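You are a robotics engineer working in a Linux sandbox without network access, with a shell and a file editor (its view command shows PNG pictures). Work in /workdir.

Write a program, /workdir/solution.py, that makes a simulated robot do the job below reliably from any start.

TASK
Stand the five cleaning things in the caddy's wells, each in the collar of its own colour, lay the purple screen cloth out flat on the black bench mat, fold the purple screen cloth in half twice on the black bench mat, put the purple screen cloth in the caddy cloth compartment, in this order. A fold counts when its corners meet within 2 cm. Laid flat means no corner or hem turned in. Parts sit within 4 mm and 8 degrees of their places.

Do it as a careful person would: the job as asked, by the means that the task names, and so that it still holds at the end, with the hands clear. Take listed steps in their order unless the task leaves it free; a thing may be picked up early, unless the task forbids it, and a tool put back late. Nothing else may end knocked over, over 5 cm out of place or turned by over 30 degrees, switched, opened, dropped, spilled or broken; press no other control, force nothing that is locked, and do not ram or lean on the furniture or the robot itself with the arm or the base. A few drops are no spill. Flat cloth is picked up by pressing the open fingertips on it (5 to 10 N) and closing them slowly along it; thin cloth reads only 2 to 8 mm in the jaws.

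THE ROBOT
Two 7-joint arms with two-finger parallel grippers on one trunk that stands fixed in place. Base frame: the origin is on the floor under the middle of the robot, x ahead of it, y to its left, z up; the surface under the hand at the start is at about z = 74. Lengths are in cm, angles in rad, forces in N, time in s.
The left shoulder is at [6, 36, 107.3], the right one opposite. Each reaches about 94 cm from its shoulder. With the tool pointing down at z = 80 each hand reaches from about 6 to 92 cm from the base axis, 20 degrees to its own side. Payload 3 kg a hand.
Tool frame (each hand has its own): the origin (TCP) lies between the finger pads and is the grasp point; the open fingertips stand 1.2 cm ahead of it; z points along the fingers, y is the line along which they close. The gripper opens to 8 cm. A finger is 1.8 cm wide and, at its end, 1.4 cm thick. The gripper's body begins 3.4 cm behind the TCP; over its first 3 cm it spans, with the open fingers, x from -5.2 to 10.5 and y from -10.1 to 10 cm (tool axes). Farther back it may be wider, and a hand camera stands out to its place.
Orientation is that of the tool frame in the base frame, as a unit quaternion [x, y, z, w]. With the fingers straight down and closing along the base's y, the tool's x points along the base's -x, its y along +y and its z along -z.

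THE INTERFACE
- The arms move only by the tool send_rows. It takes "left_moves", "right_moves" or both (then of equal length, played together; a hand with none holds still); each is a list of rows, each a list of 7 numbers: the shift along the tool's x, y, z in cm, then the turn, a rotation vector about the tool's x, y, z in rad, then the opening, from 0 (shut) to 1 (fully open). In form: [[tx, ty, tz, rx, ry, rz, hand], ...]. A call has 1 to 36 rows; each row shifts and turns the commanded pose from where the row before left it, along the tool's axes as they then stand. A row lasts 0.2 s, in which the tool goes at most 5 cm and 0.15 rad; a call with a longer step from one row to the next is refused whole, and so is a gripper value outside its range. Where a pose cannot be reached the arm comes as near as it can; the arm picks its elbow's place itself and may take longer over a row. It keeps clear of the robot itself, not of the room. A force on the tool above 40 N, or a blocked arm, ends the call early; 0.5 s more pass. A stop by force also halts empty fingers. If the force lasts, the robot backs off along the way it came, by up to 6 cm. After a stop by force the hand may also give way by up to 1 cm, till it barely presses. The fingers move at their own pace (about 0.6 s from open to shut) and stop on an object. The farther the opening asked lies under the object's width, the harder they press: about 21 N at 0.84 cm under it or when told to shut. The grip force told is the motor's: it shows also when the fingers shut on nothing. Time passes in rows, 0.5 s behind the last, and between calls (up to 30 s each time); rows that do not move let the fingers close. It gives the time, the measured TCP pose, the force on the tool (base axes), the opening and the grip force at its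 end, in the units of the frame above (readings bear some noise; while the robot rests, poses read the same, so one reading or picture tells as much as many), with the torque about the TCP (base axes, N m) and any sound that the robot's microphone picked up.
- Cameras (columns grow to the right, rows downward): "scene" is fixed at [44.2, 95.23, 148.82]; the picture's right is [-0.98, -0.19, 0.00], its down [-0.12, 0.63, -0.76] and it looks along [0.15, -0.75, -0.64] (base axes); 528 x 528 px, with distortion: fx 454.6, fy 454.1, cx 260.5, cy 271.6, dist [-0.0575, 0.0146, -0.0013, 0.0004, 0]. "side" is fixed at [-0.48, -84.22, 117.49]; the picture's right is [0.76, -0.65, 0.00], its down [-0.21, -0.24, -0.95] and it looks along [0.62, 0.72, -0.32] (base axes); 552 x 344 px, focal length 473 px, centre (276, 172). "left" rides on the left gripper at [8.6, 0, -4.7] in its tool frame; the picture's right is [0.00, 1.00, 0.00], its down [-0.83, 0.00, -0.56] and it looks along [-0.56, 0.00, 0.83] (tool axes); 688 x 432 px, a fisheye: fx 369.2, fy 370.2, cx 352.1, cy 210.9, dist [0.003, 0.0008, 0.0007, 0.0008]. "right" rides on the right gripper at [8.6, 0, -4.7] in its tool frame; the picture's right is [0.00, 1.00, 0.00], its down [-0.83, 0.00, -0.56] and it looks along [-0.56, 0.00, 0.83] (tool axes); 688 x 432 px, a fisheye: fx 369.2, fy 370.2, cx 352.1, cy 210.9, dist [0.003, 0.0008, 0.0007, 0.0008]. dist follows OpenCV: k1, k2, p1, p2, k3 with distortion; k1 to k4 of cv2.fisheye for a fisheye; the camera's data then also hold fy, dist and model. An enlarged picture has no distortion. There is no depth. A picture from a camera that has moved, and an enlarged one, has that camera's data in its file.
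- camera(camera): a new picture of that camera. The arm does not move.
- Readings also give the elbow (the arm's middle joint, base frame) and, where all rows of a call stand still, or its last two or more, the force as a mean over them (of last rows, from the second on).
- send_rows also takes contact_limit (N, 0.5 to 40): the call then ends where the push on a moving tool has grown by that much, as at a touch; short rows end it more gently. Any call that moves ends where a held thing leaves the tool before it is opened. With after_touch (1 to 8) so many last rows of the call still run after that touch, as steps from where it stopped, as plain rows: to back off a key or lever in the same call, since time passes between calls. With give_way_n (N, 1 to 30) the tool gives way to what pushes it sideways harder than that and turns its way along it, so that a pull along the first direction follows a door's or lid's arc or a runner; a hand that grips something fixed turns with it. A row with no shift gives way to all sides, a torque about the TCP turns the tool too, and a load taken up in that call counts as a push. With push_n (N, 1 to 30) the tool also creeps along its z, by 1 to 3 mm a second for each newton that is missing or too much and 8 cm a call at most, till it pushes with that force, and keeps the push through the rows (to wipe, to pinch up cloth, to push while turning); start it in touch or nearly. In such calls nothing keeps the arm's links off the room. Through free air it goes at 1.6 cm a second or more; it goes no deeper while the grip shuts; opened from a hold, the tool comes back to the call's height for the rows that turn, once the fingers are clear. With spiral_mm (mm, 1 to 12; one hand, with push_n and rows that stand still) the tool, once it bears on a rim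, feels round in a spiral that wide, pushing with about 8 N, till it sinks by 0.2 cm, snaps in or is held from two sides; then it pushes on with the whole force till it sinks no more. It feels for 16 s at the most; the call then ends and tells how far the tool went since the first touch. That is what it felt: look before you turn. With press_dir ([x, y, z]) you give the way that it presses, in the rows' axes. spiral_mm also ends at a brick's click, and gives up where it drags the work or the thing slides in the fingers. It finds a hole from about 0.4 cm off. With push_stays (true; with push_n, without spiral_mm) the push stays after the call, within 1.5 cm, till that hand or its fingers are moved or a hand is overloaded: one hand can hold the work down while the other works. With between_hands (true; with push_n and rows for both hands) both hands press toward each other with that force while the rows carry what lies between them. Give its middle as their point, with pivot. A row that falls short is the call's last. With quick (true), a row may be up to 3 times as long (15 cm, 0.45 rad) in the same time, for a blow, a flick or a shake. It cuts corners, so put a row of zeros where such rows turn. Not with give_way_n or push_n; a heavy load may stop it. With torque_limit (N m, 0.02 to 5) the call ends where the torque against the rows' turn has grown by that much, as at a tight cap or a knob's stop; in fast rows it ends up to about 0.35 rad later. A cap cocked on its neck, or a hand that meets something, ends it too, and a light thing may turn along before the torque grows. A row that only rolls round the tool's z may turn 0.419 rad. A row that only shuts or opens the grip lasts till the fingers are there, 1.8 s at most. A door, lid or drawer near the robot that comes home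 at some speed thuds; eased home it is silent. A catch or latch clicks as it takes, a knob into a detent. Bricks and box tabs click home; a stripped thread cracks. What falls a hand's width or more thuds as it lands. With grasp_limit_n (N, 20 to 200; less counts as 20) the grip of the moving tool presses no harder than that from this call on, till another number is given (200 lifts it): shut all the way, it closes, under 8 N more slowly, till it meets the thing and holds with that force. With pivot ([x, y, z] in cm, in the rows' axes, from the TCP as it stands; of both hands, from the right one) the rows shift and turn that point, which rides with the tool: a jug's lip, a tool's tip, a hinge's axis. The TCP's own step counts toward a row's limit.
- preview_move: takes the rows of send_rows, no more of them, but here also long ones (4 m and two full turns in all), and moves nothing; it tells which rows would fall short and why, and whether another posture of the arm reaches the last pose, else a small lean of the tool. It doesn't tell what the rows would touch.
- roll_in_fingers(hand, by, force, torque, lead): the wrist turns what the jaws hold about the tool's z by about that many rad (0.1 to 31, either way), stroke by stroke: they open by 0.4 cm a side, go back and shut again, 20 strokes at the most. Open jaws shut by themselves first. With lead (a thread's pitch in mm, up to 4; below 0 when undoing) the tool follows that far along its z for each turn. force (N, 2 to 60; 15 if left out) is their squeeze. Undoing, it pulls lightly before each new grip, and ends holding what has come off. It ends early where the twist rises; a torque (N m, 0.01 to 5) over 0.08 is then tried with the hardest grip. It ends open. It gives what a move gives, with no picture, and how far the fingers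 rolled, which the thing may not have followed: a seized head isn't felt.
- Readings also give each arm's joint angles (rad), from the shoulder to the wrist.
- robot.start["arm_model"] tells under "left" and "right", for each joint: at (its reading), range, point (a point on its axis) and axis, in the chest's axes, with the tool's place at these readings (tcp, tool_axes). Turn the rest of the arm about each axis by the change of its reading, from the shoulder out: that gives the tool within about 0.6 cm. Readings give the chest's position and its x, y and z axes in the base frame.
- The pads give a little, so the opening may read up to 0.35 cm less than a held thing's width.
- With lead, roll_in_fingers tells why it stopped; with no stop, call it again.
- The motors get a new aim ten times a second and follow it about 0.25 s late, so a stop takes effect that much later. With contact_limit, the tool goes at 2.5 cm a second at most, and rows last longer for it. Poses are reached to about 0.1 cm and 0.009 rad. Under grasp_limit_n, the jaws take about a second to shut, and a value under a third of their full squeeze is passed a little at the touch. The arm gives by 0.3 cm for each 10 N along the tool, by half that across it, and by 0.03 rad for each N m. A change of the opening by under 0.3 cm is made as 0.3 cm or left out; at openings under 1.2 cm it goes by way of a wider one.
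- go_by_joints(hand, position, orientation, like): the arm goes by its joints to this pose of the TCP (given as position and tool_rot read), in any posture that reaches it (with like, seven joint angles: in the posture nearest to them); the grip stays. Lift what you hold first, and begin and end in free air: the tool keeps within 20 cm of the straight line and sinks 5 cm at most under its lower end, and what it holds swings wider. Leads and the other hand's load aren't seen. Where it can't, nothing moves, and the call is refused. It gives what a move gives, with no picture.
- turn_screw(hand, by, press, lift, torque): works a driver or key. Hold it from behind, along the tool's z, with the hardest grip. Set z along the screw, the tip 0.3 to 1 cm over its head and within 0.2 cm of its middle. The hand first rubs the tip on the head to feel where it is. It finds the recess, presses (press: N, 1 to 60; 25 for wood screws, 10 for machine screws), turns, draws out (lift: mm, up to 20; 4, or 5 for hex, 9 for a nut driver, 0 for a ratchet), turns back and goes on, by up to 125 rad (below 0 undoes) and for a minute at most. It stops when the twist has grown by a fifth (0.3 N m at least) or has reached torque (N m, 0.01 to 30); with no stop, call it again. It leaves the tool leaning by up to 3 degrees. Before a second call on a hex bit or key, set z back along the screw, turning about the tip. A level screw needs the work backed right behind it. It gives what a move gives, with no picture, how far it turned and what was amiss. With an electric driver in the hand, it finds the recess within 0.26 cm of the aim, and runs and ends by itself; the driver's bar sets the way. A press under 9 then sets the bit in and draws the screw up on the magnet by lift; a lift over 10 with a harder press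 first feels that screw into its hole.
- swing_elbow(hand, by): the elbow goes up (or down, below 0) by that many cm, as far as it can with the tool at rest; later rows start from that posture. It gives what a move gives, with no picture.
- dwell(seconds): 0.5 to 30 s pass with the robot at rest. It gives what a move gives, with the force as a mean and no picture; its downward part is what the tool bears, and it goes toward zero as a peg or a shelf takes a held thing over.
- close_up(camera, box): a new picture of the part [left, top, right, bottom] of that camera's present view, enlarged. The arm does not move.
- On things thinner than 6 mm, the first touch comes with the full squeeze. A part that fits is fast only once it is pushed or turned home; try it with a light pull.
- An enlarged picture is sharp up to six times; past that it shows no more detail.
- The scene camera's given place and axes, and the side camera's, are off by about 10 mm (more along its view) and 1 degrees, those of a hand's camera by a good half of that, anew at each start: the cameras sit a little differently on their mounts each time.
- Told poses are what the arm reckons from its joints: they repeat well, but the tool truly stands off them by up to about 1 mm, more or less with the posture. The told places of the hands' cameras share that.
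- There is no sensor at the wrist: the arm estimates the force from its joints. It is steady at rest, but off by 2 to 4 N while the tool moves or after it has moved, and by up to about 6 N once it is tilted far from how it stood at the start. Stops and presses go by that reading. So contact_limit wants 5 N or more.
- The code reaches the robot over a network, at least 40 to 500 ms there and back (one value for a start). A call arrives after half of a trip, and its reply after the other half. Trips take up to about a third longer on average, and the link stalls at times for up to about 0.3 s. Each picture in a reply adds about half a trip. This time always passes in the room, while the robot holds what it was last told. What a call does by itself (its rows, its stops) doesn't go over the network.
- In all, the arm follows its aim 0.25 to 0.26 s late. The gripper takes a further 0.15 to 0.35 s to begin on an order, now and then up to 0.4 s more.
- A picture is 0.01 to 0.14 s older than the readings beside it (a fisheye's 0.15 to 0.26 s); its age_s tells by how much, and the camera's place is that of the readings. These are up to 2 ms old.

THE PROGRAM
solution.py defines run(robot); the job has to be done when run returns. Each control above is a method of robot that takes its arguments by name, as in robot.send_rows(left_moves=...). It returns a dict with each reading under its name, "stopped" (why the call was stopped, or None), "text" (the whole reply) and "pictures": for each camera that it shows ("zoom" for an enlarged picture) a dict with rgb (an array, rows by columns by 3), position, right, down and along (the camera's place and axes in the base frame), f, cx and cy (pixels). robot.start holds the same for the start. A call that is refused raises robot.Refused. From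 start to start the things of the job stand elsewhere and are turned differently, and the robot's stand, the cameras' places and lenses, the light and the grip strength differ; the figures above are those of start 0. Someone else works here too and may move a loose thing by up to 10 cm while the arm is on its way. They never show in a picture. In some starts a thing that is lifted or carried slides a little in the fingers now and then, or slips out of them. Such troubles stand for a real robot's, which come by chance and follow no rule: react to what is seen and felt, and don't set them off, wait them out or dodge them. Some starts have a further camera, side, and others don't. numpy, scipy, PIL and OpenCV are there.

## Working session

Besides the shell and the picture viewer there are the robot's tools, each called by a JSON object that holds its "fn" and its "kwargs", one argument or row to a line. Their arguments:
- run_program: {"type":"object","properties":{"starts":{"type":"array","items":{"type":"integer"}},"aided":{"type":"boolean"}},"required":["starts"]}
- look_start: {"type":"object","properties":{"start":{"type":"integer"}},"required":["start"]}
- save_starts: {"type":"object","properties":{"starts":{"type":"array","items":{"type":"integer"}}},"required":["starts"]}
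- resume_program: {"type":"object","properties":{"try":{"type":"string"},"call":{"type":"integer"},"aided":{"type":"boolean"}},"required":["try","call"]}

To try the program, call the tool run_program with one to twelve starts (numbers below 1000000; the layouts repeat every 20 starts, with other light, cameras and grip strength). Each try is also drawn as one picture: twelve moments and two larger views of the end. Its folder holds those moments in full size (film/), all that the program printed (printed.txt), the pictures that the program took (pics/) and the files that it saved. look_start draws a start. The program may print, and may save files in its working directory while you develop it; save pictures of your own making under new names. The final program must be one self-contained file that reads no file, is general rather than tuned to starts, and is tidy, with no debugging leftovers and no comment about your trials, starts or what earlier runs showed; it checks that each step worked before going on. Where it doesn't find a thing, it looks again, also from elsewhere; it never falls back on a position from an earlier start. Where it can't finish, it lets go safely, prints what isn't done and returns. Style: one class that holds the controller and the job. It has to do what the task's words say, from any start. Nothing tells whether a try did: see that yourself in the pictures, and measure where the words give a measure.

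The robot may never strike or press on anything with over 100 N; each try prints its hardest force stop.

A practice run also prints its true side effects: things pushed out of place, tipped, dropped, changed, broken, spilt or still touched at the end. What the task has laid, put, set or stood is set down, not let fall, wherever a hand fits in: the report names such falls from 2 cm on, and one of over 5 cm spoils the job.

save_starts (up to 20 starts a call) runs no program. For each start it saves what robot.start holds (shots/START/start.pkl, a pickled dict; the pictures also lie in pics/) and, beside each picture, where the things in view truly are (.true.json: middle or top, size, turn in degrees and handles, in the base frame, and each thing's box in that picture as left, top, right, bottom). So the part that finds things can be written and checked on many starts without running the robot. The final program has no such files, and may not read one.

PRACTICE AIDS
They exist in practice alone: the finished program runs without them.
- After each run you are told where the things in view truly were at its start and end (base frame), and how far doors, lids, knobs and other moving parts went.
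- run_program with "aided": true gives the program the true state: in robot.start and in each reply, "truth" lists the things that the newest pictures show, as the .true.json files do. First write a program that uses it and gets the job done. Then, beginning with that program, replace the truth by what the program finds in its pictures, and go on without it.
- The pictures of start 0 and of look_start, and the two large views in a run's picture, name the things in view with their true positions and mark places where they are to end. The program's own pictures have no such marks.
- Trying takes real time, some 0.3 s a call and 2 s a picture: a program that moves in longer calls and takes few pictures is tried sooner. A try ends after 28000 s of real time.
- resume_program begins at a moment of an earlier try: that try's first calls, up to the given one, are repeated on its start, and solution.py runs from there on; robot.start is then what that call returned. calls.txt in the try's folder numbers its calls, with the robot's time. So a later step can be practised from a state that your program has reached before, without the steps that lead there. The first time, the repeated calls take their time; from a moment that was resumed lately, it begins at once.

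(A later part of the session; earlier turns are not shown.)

{"fn": "run_program", "kwargs": {
  "starts": [300,301,303,304,307,309,312,314,316,318,319,325],
  "aided": true
}}

```text
start 300: the program ran to its end; ended at 361 s after 142 calls; force stops 2, the hardest at 40 N; side effects: none; picture: runs/061_start300/film.png
truly, at the start (base frame, cm): blue screen spray middle [46.2, -47.1, 79.5], turned -112.0 degrees; red screen brush middle [45.6, 38.8, 78.5], turned -114.0 degrees; green polish jar middle [47.3, 32.2, 76.9], turned 23.0 degrees; yellow swab tube middle [47.9, -37.4, 78.0], turned 66.0 degrees; orange dust blower middle [80.0, -42.7, 79.2], turned -68.0 degrees; purple screen cloth middle [64.8, -40.8, 76.1], its own corners [[56.8, -34.7, 76.5], [64.1, -39.6, 74.1], [70.8, -41.8, 74.1], [63.9, -32.5, 74.1]], 19% lying open; black bench mat top [66.5, -4.0, 74.0], turned -90.0 degrees; caddy cloth compartment top [62.6, 38.5, 74.5], turned 90.0 degrees; screen care caddy middle [65.2, 38.5, 75.5], turned -90.0 degrees
truly, at the end (base frame, cm): blue screen spray middle [46.2, -47.1, 79.5], turned -112.0 degrees; red screen brush middle [45.6, 38.8, 78.5], turned -114.0 degrees; green polish jar middle [47.3, 32.2, 76.9], turned 23.0 degrees; yellow swab tube middle [47.9, -37.4, 78.0], turned 66.0 degrees; orange dust blower middle [80.0, -42.7, 79.2], turned -68.0 degrees; purple screen cloth middle [54.0, -1.1, 74.5], its own corners [[44.7, 9.5, 74.1], [46.1, -10.3, 74.2], [46.0, -13.6, 74.1], [47.5, 12.9, 74.1]], 46% lying open; black bench mat top [66.5, -4.0, 74.0], turned -90.0 degrees; caddy cloth compartment top [62.6, 38.5, 74.5], turned 90.0 degrees; grey replacement remote middle [53.7, 60.5, 74.9],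 turned 2.0 degrees; screen care caddy middle [65.2, 38.5, 75.5], turned -90.0 degrees; white support pin middle [46.9, -7.5, 45.4], turned 90.0 degrees

start 301: the program ran to its end; ended at 324 s after 142 calls; force stops 0; side effects: none; picture: runs/061_start301/film.png
truly, at the start (base frame, cm): blue screen spray middle [52.9, -37.1, 79.5], turned 47.0 degrees; red screen brush middle [52.3, 38.4, 78.5], turned -95.0 degrees; green polish jar middle [54.9, 53.0, 76.9], turned -134.0 degrees; yellow swab tube middle [50.2, -42.6, 78.0], turned 51.0 degrees; orange dust blower middle [78.0, -52.9, 79.2], turned 18.0 degrees; purple screen cloth middle [65.9, -50.5, 76.0], its own corners [[61.2, -40.0, 76.0], [65.8, -48.4, 74.1], [73.6, -52.0, 74.1], [67.4, -43.0, 74.5]], 21% lying open; black bench mat top [71.5, -4.0, 74.0], turned -90.0 degrees; caddy cloth compartment top [67.6, 38.5, 74.5], turned 90.0 degrees
truly, at the end (base frame, cm): blue screen spray middle [52.9, -37.1, 79.5], turned 47.0 degrees; red screen brush middle [52.3, 38.4, 78.5], turned -95.0 degrees; green polish jar middle [54.9, 53.0, 76.9], turned -134.0 degrees; yellow swab tube middle [50.2, -42.6, 78.0], turned 51.0 degrees; orange dust blower middle [78.0, -52.9, 79.2], turned 18.0 degrees; purple screen cloth middle [59.6, -1.4, 74.4], its own corners [[51.2, 10.0, 74.3], [51.7, -12.8, 74.5], [50.9, -12.7, 74.1], [53.0, 13.5, 74.1]], 46% lying open; black bench mat top [71.5, -4.0, 74.0], turned -90.0 degrees; caddy cloth compartment top [67.6, 38.5, 74.5], turned 90.0 degrees; grey replacement remote middle [58.7, 60.5, 74.9], turned 2.0 degrees; screen care caddy middle [70.2, 38.5, 75.5], turned -90.0 degrees; green feed bar middle [51.9, 9.0, 45.7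], turned 0.0 degrees

start 303: the program ran to its end; ended at 342 s after 141 calls; force stops 0; side effects: none; picture: runs/061_start303/film.png
truly, at the start (base frame, cm): blue screen spray middle [52.3, -22.3, 79.5], turned 48.0 degrees; red screen brush middle [54.4, 56.0, 78.5], turned -82.0 degrees; green polish jar middle [53.0, 45.2, 76.9], turned -123.0 degrees; yellow swab tube middle [55.7, -29.6, 78.0], turned 136.0 degrees; orange dust blower middle [80.6, -28.7, 79.2], turned 29.0 degrees; purple screen cloth middle [70.9, -33.5, 75.9], its own corners [[67.1, -23.6, 76.6], [70.9, -31.4, 74.1], [77.2, -35.2, 74.1], [69.5, -25.7, 77.5]], 21% lying open; black bench mat top [71.4, 11.0, 74.0], turned -90.0 degrees; caddy cloth compartment top [67.6, 53.5, 74.5], turned 90.0 degrees; screen care caddy middle [70.2, 53.5, 75.5], turned -90.0 degrees
truly, at the end (base frame, cm): blue screen spray middle [52.3, -22.3, 79.5], turned 48.0 degrees; red screen brush middle [54.4, 56.0, 78.5], turned -82.0 degrees; green polish jar middle [53.0, 45.2, 76.9], turned -123.0 degrees; yellow swab tube middle [55.0, -26.7, 75.2], turned 175.0 degrees; orange dust blower middle [80.6, -28.7, 79.2], turned 29.0 degrees; purple screen cloth middle [58.9, 3.1, 74.5], its own corners [[50.6, 15.3, 74.1], [51.1, -6.7, 74.1], [51.8, -10.8, 74.1], [51.5, 15.5, 74.1]], 45% lying open; black bench mat top [71.4, 11.0, 74.0], turned -90.0 degrees; caddy cloth compartment top [67.6, 53.5, 74.5], turned 90.0 degrees; screen care caddy middle [70.2, 53.5, 75.5], turned -90.0 degrees

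start 304: the program ran to its end; ended at 324 s after 144 calls; force stops 3, the hardest at 40 N; side effects: none; picture: runs/061_start304/film.png
truly, at the start (base frame, cm): blue screen spray middle [47.2, -37.8, 79.5], turned 33.0 degrees; red screen brush middle [49.3, 45.6, 78.5], turned -85.0 degrees; green polish jar middle [47.4, 37.2, 76.9], turned -100.0 degrees; yellow swab tube middle [44.9, -48.3, 78.0], turned 116.0 degrees; orange dust blower middle [91.5, -34.7, 79.2], turned 56.0 degrees; purple screen cloth middle [66.6, -43.5, 76.2], its own corners [[62.6, -32.7, 76.5], [68.1, -41.2, 74.1], [72.1, -45.5, 74.2], [63.6, -36.0, 78.2]], 18% lying open; black bench mat top [66.4, 1.0, 74.0], turned -90.0 degrees; caddy cloth compartment top [62.6, 43.5, 74.5], turned 90.0 degrees; screen care caddy middle [65.2, 43.5, 75.5], turned -90.0 degrees
truly, at the end (base frame, cm): blue screen spray middle [47.2, -37.8, 79.5], turned 33.0 degrees; red screen brush middle [49.3, 45.6, 78.5], turned -85.0 degrees; green polish jar middle [47.4, 37.2, 76.9], turned -100.0 degrees; yellow swab tube middle [44.9, -48.3, 78.0], turned 116.0 degrees; orange dust blower middle [91.5, -34.7, 79.2], turned 56.0 degrees; purple screen cloth middle [54.7, -2.0, 74.4], its own corners [[46.5, -13.6, 74.1], [46.9, -12.3, 74.2], [45.5, 8.2, 74.1], [47.4, 12.7, 74.1]], 46% lying open; black bench mat top [66.4, 1.0, 74.0], turned -90.0 degrees; caddy cloth compartment top [62.6, 43.5, 74.5], turned 90.0 degrees; screen care caddy middle [65.2, 43.5, 75.5], turned -90.0 degrees; grey replacement remote middle [53.7, 65.5, 74.9], turned 2.0 degrees

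start 307: the program ran to its end; ended at 322 s after 150 calls; force stops 3, the hardest at 40 N; side effects: none; picture: runs/061_start307/film.png
truly, at the start (base frame, cm): blue screen spray middle [49.1, -35.5, 79.5], turned 11.0 degrees; red screen brush middle [47.2, 45.0, 78.5], turned -73.0 degrees; green polish jar middle [45.9, 50.3, 76.9], turned 178.0 degrees; yellow swab tube middle [73.3, -47.1, 78.0], turned -119.0 degrees; orange dust blower middle [85.0, -34.5, 79.2], turned -141.0 degrees; purple screen cloth middle [60.2, -44.7, 76.0], its own corners [[55.2, -34.9, 76.9], [61.2, -42.7, 74.1], [67.1, -46.8, 74.1], [60.3, -38.4, 76.3]], 19% lying open; black bench mat top [66.4, 1.0, 74.0], turned -90.0 degrees; caddy cloth compartment top [62.6, 43.5, 74.5], turned 90.0 degrees; screen care caddy middle [65.2, 43.5, 75.5], turned -90.0 degrees
truly, at the end (base frame, cm): blue screen spray middle [49.1, -35.5, 79.5], turned 11.0 degrees; red screen brush middle [47.2, 45.0, 78.5], turned -73.0 degrees; green polish jar middle [45.9, 50.3, 76.9], turned 178.0 degrees; yellow swab tube middle [73.3, -47.1, 78.0], turned -119.0 degrees; orange dust blower middle [85.0, -34.5, 79.2], turned -141.0 degrees; purple screen cloth middle [54.0, -1.1, 74.5], its own corners [[45.2, 8.8, 74.3], [44.5, -10.1, 74.3], [44.0, -11.4, 74.1], [47.7, 13.2, 74.3]], 46% lying open; black bench mat top [66.4, 1.0, 74.0], turned -90.0 degrees; caddy cloth compartment top [62.6, 43.5, 74.5], turned 90.0 degrees; screen care caddy middle [65.2, 43.5, 75.5], turned -90.0 degrees; grey replacement remote middle [53.7, 65.5, 74.9], turned 2.0 degrees; white support pin middle [46.9, -2.5, 45.4], turned 90.0 degrees; white support pin middle [46.9,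 -7.1, 45.4], turned 90.0 degrees

start 309: the program ran to its end; ended at 333 s after 161 calls; force stops 10, the hardest at 44 N; side effects: none; picture: runs/061_start309/film.png
truly, at the start (base frame, cm): blue screen spray middle [36.8, -44.6, 79.5], turned 125.0 degrees; red screen brush middle [36.2, 27.3, 78.5], turned -118.0 degrees; green polish jar middle [36.5, 42.0, 76.9], turned 132.0 degrees; yellow swab tube middle [37.6, -55.0, 78.0], turned 137.0 degrees; orange dust blower middle [70.1, -44.0, 79.2], turned 25.0 degrees; purple screen cloth middle [54.7, -46.4, 76.6], its own corners [[47.6, -37.8, 75.5], [53.1, -46.2, 74.1], [62.5, -48.9, 74.2], [48.9, -40.2, 77.5]], 16% lying open; black bench mat top [56.4, -9.0, 74.0], turned -90.0 degrees; caddy cloth compartment top [52.6, 33.5, 74.5], turned 90.0 degrees; screen care caddy middle [55.2, 33.5, 75.5], turned -90.0 degrees; caddy leaflet middle [79.7, 38.1, 87.3], turned -91.0 degrees
truly, at the end (base frame, cm): blue screen spray middle [36.8, -44.6, 79.5], turned 125.0 degrees; red screen brush middle [36.2, 27.3, 78.5], turned -118.0 degrees; green polish jar middle [36.5, 42.0, 76.9], turned 132.0 degrees; yellow swab tube middle [37.6, -55.0, 78.0], turned 137.0 degrees; orange dust blower middle [70.1, -44.0, 79.2], turned 25.0 degrees; purple screen cloth middle [50.3, -4.9, 74.3], its own corners [[40.5, 6.6, 74.1], [42.6, -17.1, 74.2], [43.3, -20.0, 74.1], [43.6, 10.2, 74.7]], 49% lying open; black bench mat top [56.4, -9.0, 74.0], turned -90.0 degrees; caddy cloth compartment top [52.6, 33.5, 74.5], turned 90.0 degrees; grey replacement remote middle [43.7, 55.5, 74.9], turned 2.0 degrees; screen care caddy middle [55.2, 33.5, 75.5], turned -90.0 degrees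; red tape gun middle [51.1, 66.0, 76.9], turned 0.0 degrees; caddy leaflet middle [79.7, 38.1, 87.3], turned -91.0 degrees

start 312: the program ran to its end; ended at 360 s after 157 calls; force stops 0; side effects: none; picture: runs/061_start312/film.png
truly, at the start (base frame, cm): blue screen spray middle [50.5, -32.2, 79.5], turned -37.0 degrees; red screen brush middle [52.2, 50.2, 78.5], turned -118.0 degrees; green polish jar middle [52.7, 41.5, 76.9], turned -129.0 degrees; yellow swab tube middle [53.7, -40.4, 78.0], turned -47.0 degrees; orange dust blower middle [83.8, -28.1, 79.2], turned -92.0 degrees; purple screen cloth middle [65.6, -31.4, 76.0], its own corners [[56.4, -25.0, 76.9], [63.9, -29.8, 74.1], [72.9, -32.9, 74.9], [62.2, -26.1, 76.9]], 24% lying open; black bench mat top [71.4, 6.0, 74.0], turned -90.0 degrees; caddy cloth compartment top [67.6, 48.5, 74.5], turned 90.0 degrees; screen care caddy middle [70.2, 48.5, 75.5], turned -90.0 degrees
truly, at the end (base frame, cm): blue screen spray middle [50.5, -32.2, 79.5], turned -37.0 degrees; red screen brush middle [52.2, 50.2, 78.5], turned -118.0 degrees; green polish jar middle [52.7, 41.5, 76.9], turned -129.0 degrees; yellow swab tube middle [53.7, -40.4, 78.0], turned -47.0 degrees; orange dust blower middle [83.8, -28.1, 79.2], turned -92.0 degrees; purple screen cloth middle [59.3, -2.0, 74.4], its own corners [[50.2, 8.0, 74.1], [50.3, -12.0, 74.1], [52.4, -16.6, 74.1], [52.2, 12.6, 74.1]], 48% lying open; black bench mat top [71.4, 6.0, 74.0], turned -90.0 degrees; caddy cloth compartment top [67.6, 48.5, 74.5], turned 90.0 degrees; screen care caddy middle [70.2, 48.5, 75.5], turned -90.0 degrees; grey replacement remote middle [58.7, 70.5, 74.9], turned 2.0 degrees

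start 314: the program ran to its end; ended at 328 s after 143 calls; force stops 3, the hardest at 40 N; side effects: none; picture: runs/061_start314/film.png
truly, at the start (base frame, cm): blue screen spray middle [44.0, -36.5, 79.5], turned 14.0 degrees; red screen brush middle [44.8, 45.5, 78.5], turned -96.0 degrees; green polish jar middle [47.2, 34.6, 76.9], turned 151.0 degrees; yellow swab tube middle [51.2, -46.9, 78.0], turned -176.0 degrees; orange dust blower middle [93.2, -43.1, 79.2], turned 143.0 degrees; purple screen cloth middle [63.8, -41.0, 76.2], its own corners [[57.5, -31.9, 76.2], [63.8, -38.7, 74.1], [71.2, -40.7, 74.2], [61.8, -36.6, 76.4]], 18% lying open; black bench mat top [66.4, 1.0, 74.0], turned -90.0 degrees; caddy cloth compartment top [62.6, 43.5, 74.5], turned 90.0 degrees; screen care caddy middle [65.2, 43.5, 75.5], turned -90.0 degrees
truly, at the end (base frame, cm): blue screen spray middle [44.0, -36.5, 79.5], turned 14.0 degrees; red screen brush middle [44.8, 45.5, 78.5], turned -96.0 degrees; green polish jar middle [47.2, 34.6, 76.9], turned 151.0 degrees; yellow swab tube middle [50.2, -46.9, 78.0], turned 178.0 degrees; orange dust blower middle [93.2, -43.1, 79.2], turned 143.0 degrees; purple screen cloth middle [54.4, -1.9, 74.4], its own corners [[45.1, 8.0, 74.1], [46.7, -11.6, 75.5], [46.1, -15.2, 74.1], [46.6, 11.8, 74.3]], 46% lying open; black bench mat top [66.4, 1.0, 74.0], turned -90.0 degrees; caddy cloth compartment top [62.6, 43.5, 74.5], turned 90.0 degrees; screen care caddy middle [65.2, 43.5, 75.5], turned -90.0 degrees; grey replacement remote middle [53.7, 65.5, 74.9], turned 2.0 degrees

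start 316: the program ran to its end; ended at 351 s after 150 calls; force stops 1, the hardest at 40 N; side effects: none; picture: runs/061_start316/film.png
truly, at the start (base frame, cm): blue screen spray middle [49.0, -44.3, 79.5], turned 11.0 degrees; red screen brush middle [47.2, 42.0, 78.5], turned -93.0 degrees; green polish jar middle [47.5, 56.6, 76.9], turned 54.0 degrees; yellow swab tube middle [50.1, -31.9, 78.0], turned 110.0 degrees; orange dust blower middle [83.3, -42.2, 79.2], turned 60.0 degrees; purple screen cloth middle [61.5, -43.7, 75.9], its own corners [[55.4, -34.0, 76.0], [62.0, -41.3, 74.1], [70.2, -45.8, 74.1], [59.0, -36.4, 78.3]], 22% lying open; black bench mat top [66.4, 1.0, 74.0], turned -90.0 degrees; caddy cloth compartment top [62.6, 43.5, 74.5], turned 90.0 degrees; screen care caddy middle [65.2, 43.5, 75.5], turned -90.0 degrees
truly, at the end (base frame, cm): blue screen spray middle [49.0, -44.3, 79.5], turned 11.0 degrees; red screen brush middle [47.2, 42.0, 78.5], turned -93.0 degrees; green polish jar middle [47.5, 56.6, 76.9], turned 54.0 degrees; yellow swab tube middle [46.5, -28.1, 75.2], turned 14.0 degrees; orange dust blower middle [83.3, -42.2, 79.2], turned 60.0 degrees; purple screen cloth middle [54.6, -1.9, 74.3], its own corners [[46.1, 10.9, 74.1], [46.5, -14.9, 74.2], [46.8, -16.5, 74.1], [47.8, 13.1, 74.1]], 49% lying open; black bench mat top [66.4, 1.0, 74.0], turned -90.0 degrees; caddy cloth compartment top [62.6, 43.5, 74.5], turned 90.0 degrees; screen care caddy middle [65.2, 43.5, 75.5], turned -90.0 degrees; grey replacement remote middle [53.7, 65.5, 74.9], turned 2.0 degrees; white support pin middle [46.9, -2.5, 45.4], turned 90.0 degrees

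start 318: the program ran to its end; ended at 471 s after 193 calls; force stops 0; side effects: none; picture: runs/061_start318/film.png
truly, at the start (base frame, cm): blue screen spray middle [47.9, -47.0, 79.5], turned 46.0 degrees; red screen brush middle [48.8, 37.8, 78.5], turned -72.0 degrees; green polish jar middle [46.8, 52.2, 76.9], turned 130.0 degrees; yellow swab tube middle [46.8, -39.4, 78.0], turned 26.0 degrees; orange dust blower middle [83.5, -38.0, 79.2], turned 66.0 degrees; purple screen cloth middle [64.1, -41.5, 76.1], its own corners [[61.7, -30.0, 76.5], [65.4, -39.0, 74.0], [72.5, -45.5, 74.1], [61.6, -35.9, 77.3]], 20% lying open; black bench mat top [66.4, 1.0, 74.0], turned -90.0 degrees; caddy cloth compartment top [62.6, 43.5, 74.5], turned 90.0 degrees; screen care caddy middle [65.2, 43.5, 75.5], turned -90.0 degrees
truly, at the end (base frame, cm): blue screen spray middle [47.9, -47.0, 79.5], turned 46.0 degrees; red screen brush middle [48.8, 37.8, 78.5], turned -72.0 degrees; green polish jar middle [46.8, 52.2, 76.9], turned 130.0 degrees; yellow swab tube middle [46.8, -39.4, 78.0], turned 26.0 degrees; orange dust blower middle [83.5, -38.0, 79.2], turned 66.0 degrees; purple screen cloth middle [63.8, -1.7, 74.2], its own corners [[49.9, -19.2, 74.1], [78.8, -15.2, 74.1], [78.0, 14.2, 75.0], [46.9, 12.1, 74.1]], 96% lying open; black bench mat top [66.4, 1.0, 74.0], turned -90.0 degrees; caddy cloth compartment top [62.6, 43.5, 74.5], turned 90.0 degrees; screen care caddy middle [65.2, 43.5, 75.5], turned -90.0 degrees; caddy leaflet middle [89.6, 54.0, 87.3], turned -90.0 degrees

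start 319: the program ran to its end; ended at 377 s after 153 calls; force stops 0; side effects: none; picture: runs/061_start319/film.png
truly, at the start (base frame, cm): blue screen spray middle [50.8, -35.7, 79.5], turned 96.0 degrees; red screen brush middle [52.4, 51.0, 78.5], turned -96.0 degrees; green polish jar middle [52.4, 39.7, 76.9], turned 94.0 degrees; yellow swab tube middle [55.8, -31.6, 78.0], turned -172.0 degrees; orange dust blower middle [79.1, -29.4, 79.2], turned 10.0 degrees; purple screen cloth middle [70.5, -37.7, 75.8], its own corners [[68.2, -26.2, 77.4], [70.5, -35.1, 74.1], [76.0, -45.3, 74.1], [75.6, -30.0, 74.5]], 24% lying open; black bench mat top [71.4, 6.0, 74.0], turned -90.0 degrees; caddy cloth compartment top [67.6, 48.5, 74.5], turned 90.0 degrees; screen care caddy middle [70.2, 48.5, 75.5], turned -90.0 degrees
truly, at the end (base frame, cm): blue screen spray middle [50.8, -35.7, 79.5], turned 96.0 degrees; red screen brush middle [52.4, 51.0, 78.5], turned -96.0 degrees; green polish jar middle [52.4, 39.7, 76.9], turned 94.0 degrees; yellow swab tube middle [55.8, -31.7, 78.0], turned -172.0 degrees; orange dust blower middle [79.1, -29.4, 79.2], turned 10.0 degrees; purple screen cloth middle [59.4, -1.5, 74.3], its own corners [[52.1, -15.8, 74.5], [50.7, -13.3, 74.1], [50.4, 10.7, 74.1], [53.3, 12.7, 75.5]], 47% lying open; black bench mat top [71.4, 6.0, 74.0], turned -90.0 degrees; caddy cloth compartment top [67.6, 48.5, 74.5], turned 90.0 degrees; screen care caddy middle [70.2, 48.5, 75.5], turned -90.0 degrees; grey replacement remote middle [58.7, 70.5, 74.9], turned 2.0 degrees

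start 325: the program ran to its end; ended at 471 s after 192 calls; force stops 4, the hardest at 40 N; side effects: sc cloth is still touched; picture: runs/061_start325/film.png
truly, at the start (base frame, cm): blue screen spray middle [42.6, -49.8, 79.5], turned 140.0 degrees; red screen brush middle [40.3, 33.4, 78.5], turned -108.0 degrees; green polish jar middle [41.0, 24.0, 76.9], turned 14.0 degrees; yellow swab tube middle [48.1, -45.1, 78.0], turned -30.0 degrees; orange dust blower middle [79.8, -52.2, 79.2], turned -153.0 degrees; purple screen cloth middle [58.5, -49.2, 75.9], its own corners [[55.4, -37.4, 77.5], [58.3, -46.9, 74.1], [64.1, -52.7, 74.2], [60.7, -40.8, 75.2]], 23% lying open; black bench mat top [61.5, -9.0, 74.0], turned -90.0 degrees; caddy cloth compartment top [57.6, 33.5, 74.5], turned 90.0 degrees; screen care caddy middle [60.2, 33.5, 75.5], turned -90.0 degrees
truly, at the end (base frame, cm): blue screen spray middle [42.6, -49.8, 79.5], turned 140.0 degrees; red screen brush middle [40.3, 33.4, 78.5], turned -108.0 degrees; green polish jar middle [41.0, 24.0, 76.9], turned 14.0 degrees; yellow swab tube middle [48.1, -45.1, 78.0], turned -30.0 degrees; orange dust blower middle [79.8, -52.2, 79.2], turned -153.0 degrees; purple screen cloth middle [50.3, -3.2, 74.7], its own corners [[41.6, 7.0, 74.1], [42.2, -9.6, 74.2], [41.1, -12.3, 74.1], [43.6, 10.2, 74.2]], 41% lying open; black bench mat top [61.5, -9.0, 74.0], turned -90.0 degrees; caddy cloth compartment top [57.6, 33.5, 74.5], turned 90.0 degrees; white support pin middle [41.9, -12.5, 45.4], turned 90.0 degrees; green feed bar middle [41.9, 4.0, 45.7], turned 0.0 degrees; white support pin middle [41.9, -17.1, 45.4], turned 90.0 degrees; grey replacement remote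 middle [48.7, 55.5, 74.9], turned 2.0 degrees; white support pin middle [41.9, -21.7, 45.4], turned 90.0 degrees; screen care caddy middle [60.2, 33.5, 75.5], turned -90.0 degrees; white support pin middle [41.9, -26.3, 45.4], turned 90.0 degrees; green job board middle [65.7, -9.0, 44.0], turned -90.0 degrees
```

```bash
cd /workdir; grep -H "TRIAL" runs/061*/log.txt | sed 's/runs.061_start//; s/.log.txt:/ /' | awk '{k=$0; sub(/.*TRIAL /,"",k); print k, $1, $2}' | sort; grep -c STOP runs/061*/log.txt
```

```text
(3.6, 22, 1.1, 16) -7.85 END lower 0.7 -0.0 top 2.9 -0.2 w 0.00 f 8 z 76.76 316 [136
(3.6, 22, 1.1, 16) 0.0 END lower 0.0 -0.2 top 0.8 -1.1 w 0.19 f 25 z 76.34 319 [150
(3.6, 22, 1.1, 16) 0.0 END lower 0.1 -0.0 top -0.1 1.6 w 0.22 f 25 z 77.46 309 [158
(3.6, 22, 1.1, 16) 7.85 END lower 0.5 3.8 top 1.1 3.9 w 0.27 f 12 z 76.26 303 [116
(4.5, 14, 1.1, 16) -7.85 END lower 0.6 -0.1 top 4.5 -0.1 w 0.23 f 11 z 77.01 303 [127
(4.5, 14, 1.1, 16) 0.0 END lower 0.0 -0.0 top 0.7 -0.5 w 0.21 f 22 z 76.91 316 [147
(4.5, 14, 1.1, 16) 7.85 END lower 0.3 0.9 top 1.0 4.7 w 0.20 f 16 z 76.68 300 [116
(4.5, 20, 1.3, 0) 0.0 END lower 0.0 -0.0 top -0.1 0.3 w 0.19 f 37 z 76.39 301 [139
(4.5, 20, 1.3, 0) 7.85 END lower 0.3 4.3 top 0.9 0.5 w 0.19 f 40 z 76.19 325 [161
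(4.5, 26, 1.1, 16) -7.85 END lower 0.8 -0.0 top 4.7 -0.5 w 0.24 f 6 z 75.57 300 [128
(4.5, 26, 1.1, 16) 0.0 END lower 0.7 -0.0 top 0.5 2.1 w 0.27 f 23 z 76.33 303 [138
(4.5, 26, 1.1, 16) 7.85 END lower 0.6 0.4 top 1.0 4.2 w 0.18 f 35 z 76.12 307 [123
(5.2, 20, 1.1, 16) -7.85 END lower 4.4 -0.0 top 5.1 -0.1 w 0.30 f 26 z 76.63 301 [126
(5.2, 20, 1.1, 16) 0.0 END lower -0.3 0.3 top -0.3 -0.0 w 1.11 f 20 z 76.48 304 [141
(5.2, 20, 1.1, 16) 0.0 END lower 1.4 1.1 top 1.1 1.0 w 1.16 f 26 z 77.36 314 [140
(6.0, 14, 1.1, 16) -7.85 END lower 5.4 -0.0 top 6.0 -0.0 w 0.97 f 34 z 77.04 307 [134
(6.0, 14, 1.1, 16) 0.0 END lower 2.8 -0.0 top 3.5 0.7 w 0.32 f 11 z 76.89 300 [139
(6.0, 14, 1.1, 16) 7.85 END lower 0.1 0.9 top 0.4 5.3 w 0.22 f 14 z 76.58 314 [116
(6.0, 14, 1.1, 16) 7.85 END lower 0.6 0.4 top 1.0 5.6 w 0.19 f 23 z 76.68 304 [117
(6.0, 20, 1.3, 0) -7.85 END lower 6.6 -0.0 top 7.5 -0.0 w 1.10 f 37 z 77.24 325 [174
(6.0, 20, 1.3, 0) 7.85 END lower 0.2 1.2 top 0.8 4.9 w 0.22 f 9 z 76.05 312 [120
(6.0, 26, 1.1, 16) -7.85 END lower 0.9 -0.0 top 3.7 -0.0 w 0.28 f 4 z 77.42 314 [129
(6.0, 26, 1.1, 16) -7.85 END lower 4.3 -0.0 top 5.2 0.1 w 0.30 f 23 z 77.43 304 [130
(6.0, 26, 1.1, 16) 0.0 END lower 2.0 0.3 top 2.8 2.3 w 0.25 f 35 z 77.41 307 [147
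(6.0, 26, 1.1, 16) 7.85 END lower 0.8 0.3 top 1.0 5.0 w 0.22 f 23 z 75.96 301 [115
(8.0, 14, 1.1, 16, 6.0, 3.2, 10) -7.85 END lower 0.9 -0.0 top 4.2 -0.0 w 0.20 f 8 z 77.09 312 [137
(8.0, 14, 1.1, 16, 6.0, 3.2, 10) -7.85 down lower 0.8 -0.0 top 1.1 -0.0 w 3.21 f 0 z 75.61 312 [134
(8.0, 14, 1.1, 16, 6.0, 3.2, 10) -7.85 half lower 1.6 -0.0 top 2.0 -0.0 w 5.84 f 1 z 75.59 312 [130
(8.0, 14, 1.1, 16, 6.0, 3.2, 10) 0.0 END lower 1.7 1.4 top 3.2 0.1 w 0.50 f 5 z 77.01 325 [191
(8.0, 14, 1.1, 16, 6.0, 3.2, 10) 0.0 down lower 0.7 -0.0 top 1.1 0.1 w 3.19 f 0 z 75.66 325 [188
(8.0, 14, 1.1, 16, 6.0, 3.2, 10) 0.0 half lower 0.8 0.1 top 1.1 0.1 w 5.83 f 2 z 75.54 325 [184
(8.0, 14, 1.1, 16, 6.0, 3.2, 10) 7.85 END lower 0.4 0.8 top 0.7 4.5 w 0.22 f 6 z 77.04 309 [124
(8.0, 14, 1.1, 16, 6.0, 3.2, 10) 7.85 END lower 0.7 1.5 top 1.0 5.0 w 0.22 f 8 z 76.87 319 [122
(8.0, 14, 1.1, 16, 6.0, 3.2, 10) 7.85 down lower 0.4 0.6 top 0.4 0.5 w 3.17 f 0 z 75.61 309 [121
(8.0, 14, 1.1, 16, 6.0, 3.2, 10) 7.85 down lower 0.6 0.9 top 0.6 1.5 w 3.17 f 0 z 75.60 319 [119
(8.0, 14, 1.1, 16, 6.0, 3.2, 10) 7.85 half lower 0.4 0.8 top 0.4 1.7 w 5.90 f 0 z 75.60 309 [117
(8.0, 14, 1.1, 16, 6.0, 3.2, 10) 7.85 half lower 0.6 1.3 top 0.6 1.8 w 6.00 f 0 z 75.61 319 [115
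(8.0, 20, 1.1, 16, 6.8, 3.6, 14) -7.85 END lower 0.2 -0.1 top 3.3 -0.9 w 0.22 f 25 z 77.51 309 [145
(8.0, 20, 1.1, 16, 6.8, 3.6, 14) -7.85 END lower 1.3 -0.0 top 3.9 -0.1 w 0.22 f 7 z 76.78 319 [139
(8.0, 20, 1.1, 16, 6.8, 3.6, 14) -7.85 down lower 0.1 -0.0 top -0.2 -0.1 w 3.60 f 0 z 75.65 309 [140
(8.0, 20, 1.1, 16, 6.8, 3.6, 14) -7.85 down lower 1.1 -0.0 top 0.9 -0.0 w 3.60 f 0 z 75.59 319 [136
(8.0, 20, 1.1, 16, 6.8, 3.6, 14) -7.85 half lower 0.1 -0.0 top -0.1 -0.1 w 6.70 f 0 z 75.78 309 [136
(8.0, 20, 1.1, 16, 6.8, 3.6, 14) -7.85 half lower 1.5 -0.0 top 1.4 -0.0 w 6.77 f 0 z 75.58 319 [132
(8.0, 20, 1.1, 16, 6.8, 3.6, 14) 0.0 END lower 0.0 0.1 top 0.8 2.5 w 0.22 f 26 z 76.67 312 [154
(8.0, 20, 1.1, 16, 6.8, 3.6, 14) 0.0 down lower 0.0 0.1 top 0.4 0.8 w 3.61 f 0 z 75.59 312 [151
(8.0, 20, 1.1, 16, 6.8, 3.6, 14) 0.0 half lower 0.0 0.1 top 0.8 0.6 w 6.64 f 3 z 75.60 312 [147
(8.0, 20, 1.1, 16, 6.8, 3.6, 14) 7.85 END lower 0.7 0.7 top 0.7 4.2 w 0.18 f 42 z 76.81 316 [124
(8.0, 20, 1.1, 16, 6.8, 3.6, 14) 7.85 down lower 0.6 0.5 top 0.6 0.5 w 3.64 f 0 z 75.65 316 [121
(8.0, 20, 1.1, 16, 6.8, 3.6, 14) 7.85 half lower 0.6 0.8 top 0.6 0.9 w 6.79 f 0 z 75.61 316 [117
runs/061_start300/log.txt:2
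runs/061_start301/log.txt:2
runs/061_start303/log.txt:0
runs/061_start304/log.txt:3
runs/061_start307/log.txt:3
runs/061_start309/log.txt:10
runs/061_start312/log.txt:0
runs/061_start314/log.txt:3
runs/061_start316/log.txt:1
runs/061_start318/log.txt:0
runs/061_start319/log.txt:0
runs/061_start325/log.txt:4
```

```bash
cd /workdir && grep -n "def scoop" -A28 harness_ctx4.py | cut -c1-220; ls runs/028*; cat runs/028*/log.txt | cut -c1-260 | head -60; cat runs/028*/printed.txt | head -40 | cut -c1-260
```

```text
143:def scoop(j, h, edge, y, lean=62, gap=6.0):
144-    X = np.array([1.0, 0]); yaw = -SIDE[h] * 90; st = leaning(j, yaw, X, lean)
145-    z = j.tool(*st)[:, 2]; u = np.array([-z[2], 0, z[0]])
146-    tcp = lambda x, zz, g=gap: np.array([edge + x, y, zz]) - TIP * z + g / 2 * u
147-    j.move(**{h: [(np.array([edge - 6, y, 92.]), (yaw, 0, 0), gap / 8), (tcp(-5, 82), st), (tcp(-5, 70.8),)]}, step=3)
148-    j.move(**{h: [(tcp(-0.6, 70.8),)]}, step=0.8, options={'contact_limit': 8})
149-    j.move(**{h: [(tcp(-0.6, 75.5),), (tcp(0.2, 75.5),)]}, step=0.5)
150-    j.move(**{h: [(tcp(0.2, 75.5, g), None, g / 8) for g in np.r_[np.arange(gap, 0.1, -0.75), 0]]}, step=1, rest=3)
151-    j.log('scoop', j.width(h), j.position(h)); j.cl()
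152-    return st
153-def rollgrab(j, h, pin, outward, gap=5.5, lean=0):
154-    yaw = j.bearing(outward) - 90
155-    mid = j.azimuth(h, pin) - SIDE[h] * 45
156-    yaw = mid + j.wrap(yaw - mid, 180)
157-    touch(j, {h: (pin + outward * gap / 2, yaw)}, gap)
158-    ws = np.r_[gap, np.arange(gap, 1.3, -0.5), 0.9, 0.45, 0, 0]
159-    way = np.r_[-outward, 0] @ j.orientation(h)
160-    j.send({h: [[*(way * dd).tolist(), 0, 0, 0, w / 8] for w, dd in zip(ws, -np.diff(np.r_[gap, ws]) / 2)]}, push_n=5)
161-    j.go(h, j.position(h) + 1.0 * UP, opening=0.0, step=0.6, rest=1)
162-    j.log('rollgrab', j.width(h), j.position(h)); j.cl()
163-    return yaw
164-def gather(j, spots, gap=8.0, end=3.6, n=12, rise=0.25):
165-    touch(j, spots, gap)
166-    for _ in range(4):
167-        w = max(j.width(h) for h in spots)
168-        if w < end + 0.4: break
169-        j.send({h: [[0.0] * 6 + [min(g, 8) / 8] for g in np.r_[w, np.arange(w - 0.4, end, -0.4), end, end]] for h in spots}, push_n=n)
170-    j.st('gathered'); j.cl()
171-    j.move(**{h: [(j.position(h) + rise * UP,), *[(None, None, g / 8) for g in np.arange(end, 0.1, -0.8)], (None, None, 0.0)] for h in spots}, rest=3)
calls.txt
film
film.png
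log.txt
pics
printed.txt
solution.py
[1 t0] -6 62 0 left hand would fall short: row 3, 4 (row 3: the arm would meet the robot's body; short by 7.4 cm and 0.0 rad; no clear posture reaches the last pose from here; it does with the tool turned by [0.0, 0.524, 0.0] rad about the base axes) | right h
[2 t0] -6 62 18 left hand would fall short: row 3, 4 (row 3: the arm would meet the robot's body; short by 7.3 cm and 0.0 rad; no clear posture reaches the last pose from here; it does with the tool turned by [-0.14, -0.157, -0.157] rad about the base axes) | 
[3 t0] -6 52 18 left hand would fall short: row 3, 4 (row 3: the arm would meet the robot's body; short by 6.1 cm and 0.0 rad; no clear posture reaches the last pose from here; it does with the tool turned by [0.087, 0.244, 0.0] rad about the base axes) | righ
[4 t0] 0 62 0 left hand would fall short: row 3, 4 (row 3: the arm would meet the robot's body; short by 7.4 cm and 0.0 rad; no clear posture reaches the last pose from here; it does with the tool turned by [0.0, 0.524, 0.0] rad about the base axes) | right ha
[5 t0] 0 62 18 left hand would fall short: row 3, 4 (row 3: the arm would meet the robot's body; short by 7.3 cm and 0.0 rad; no clear posture reaches the last pose from here; it does with the tool turned by [-0.14, -0.157, -0.157] rad about the base axes) | r
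[6 t0] 0 52 18 left hand would fall short: row 3, 4 (row 3: the arm would meet the robot's body; short by 6.1 cm and 0.0 rad; no clear posture reaches the last pose from here; it does with the tool turned by [0.087, 0.244, 0.0] rad about the base axes) | right
```

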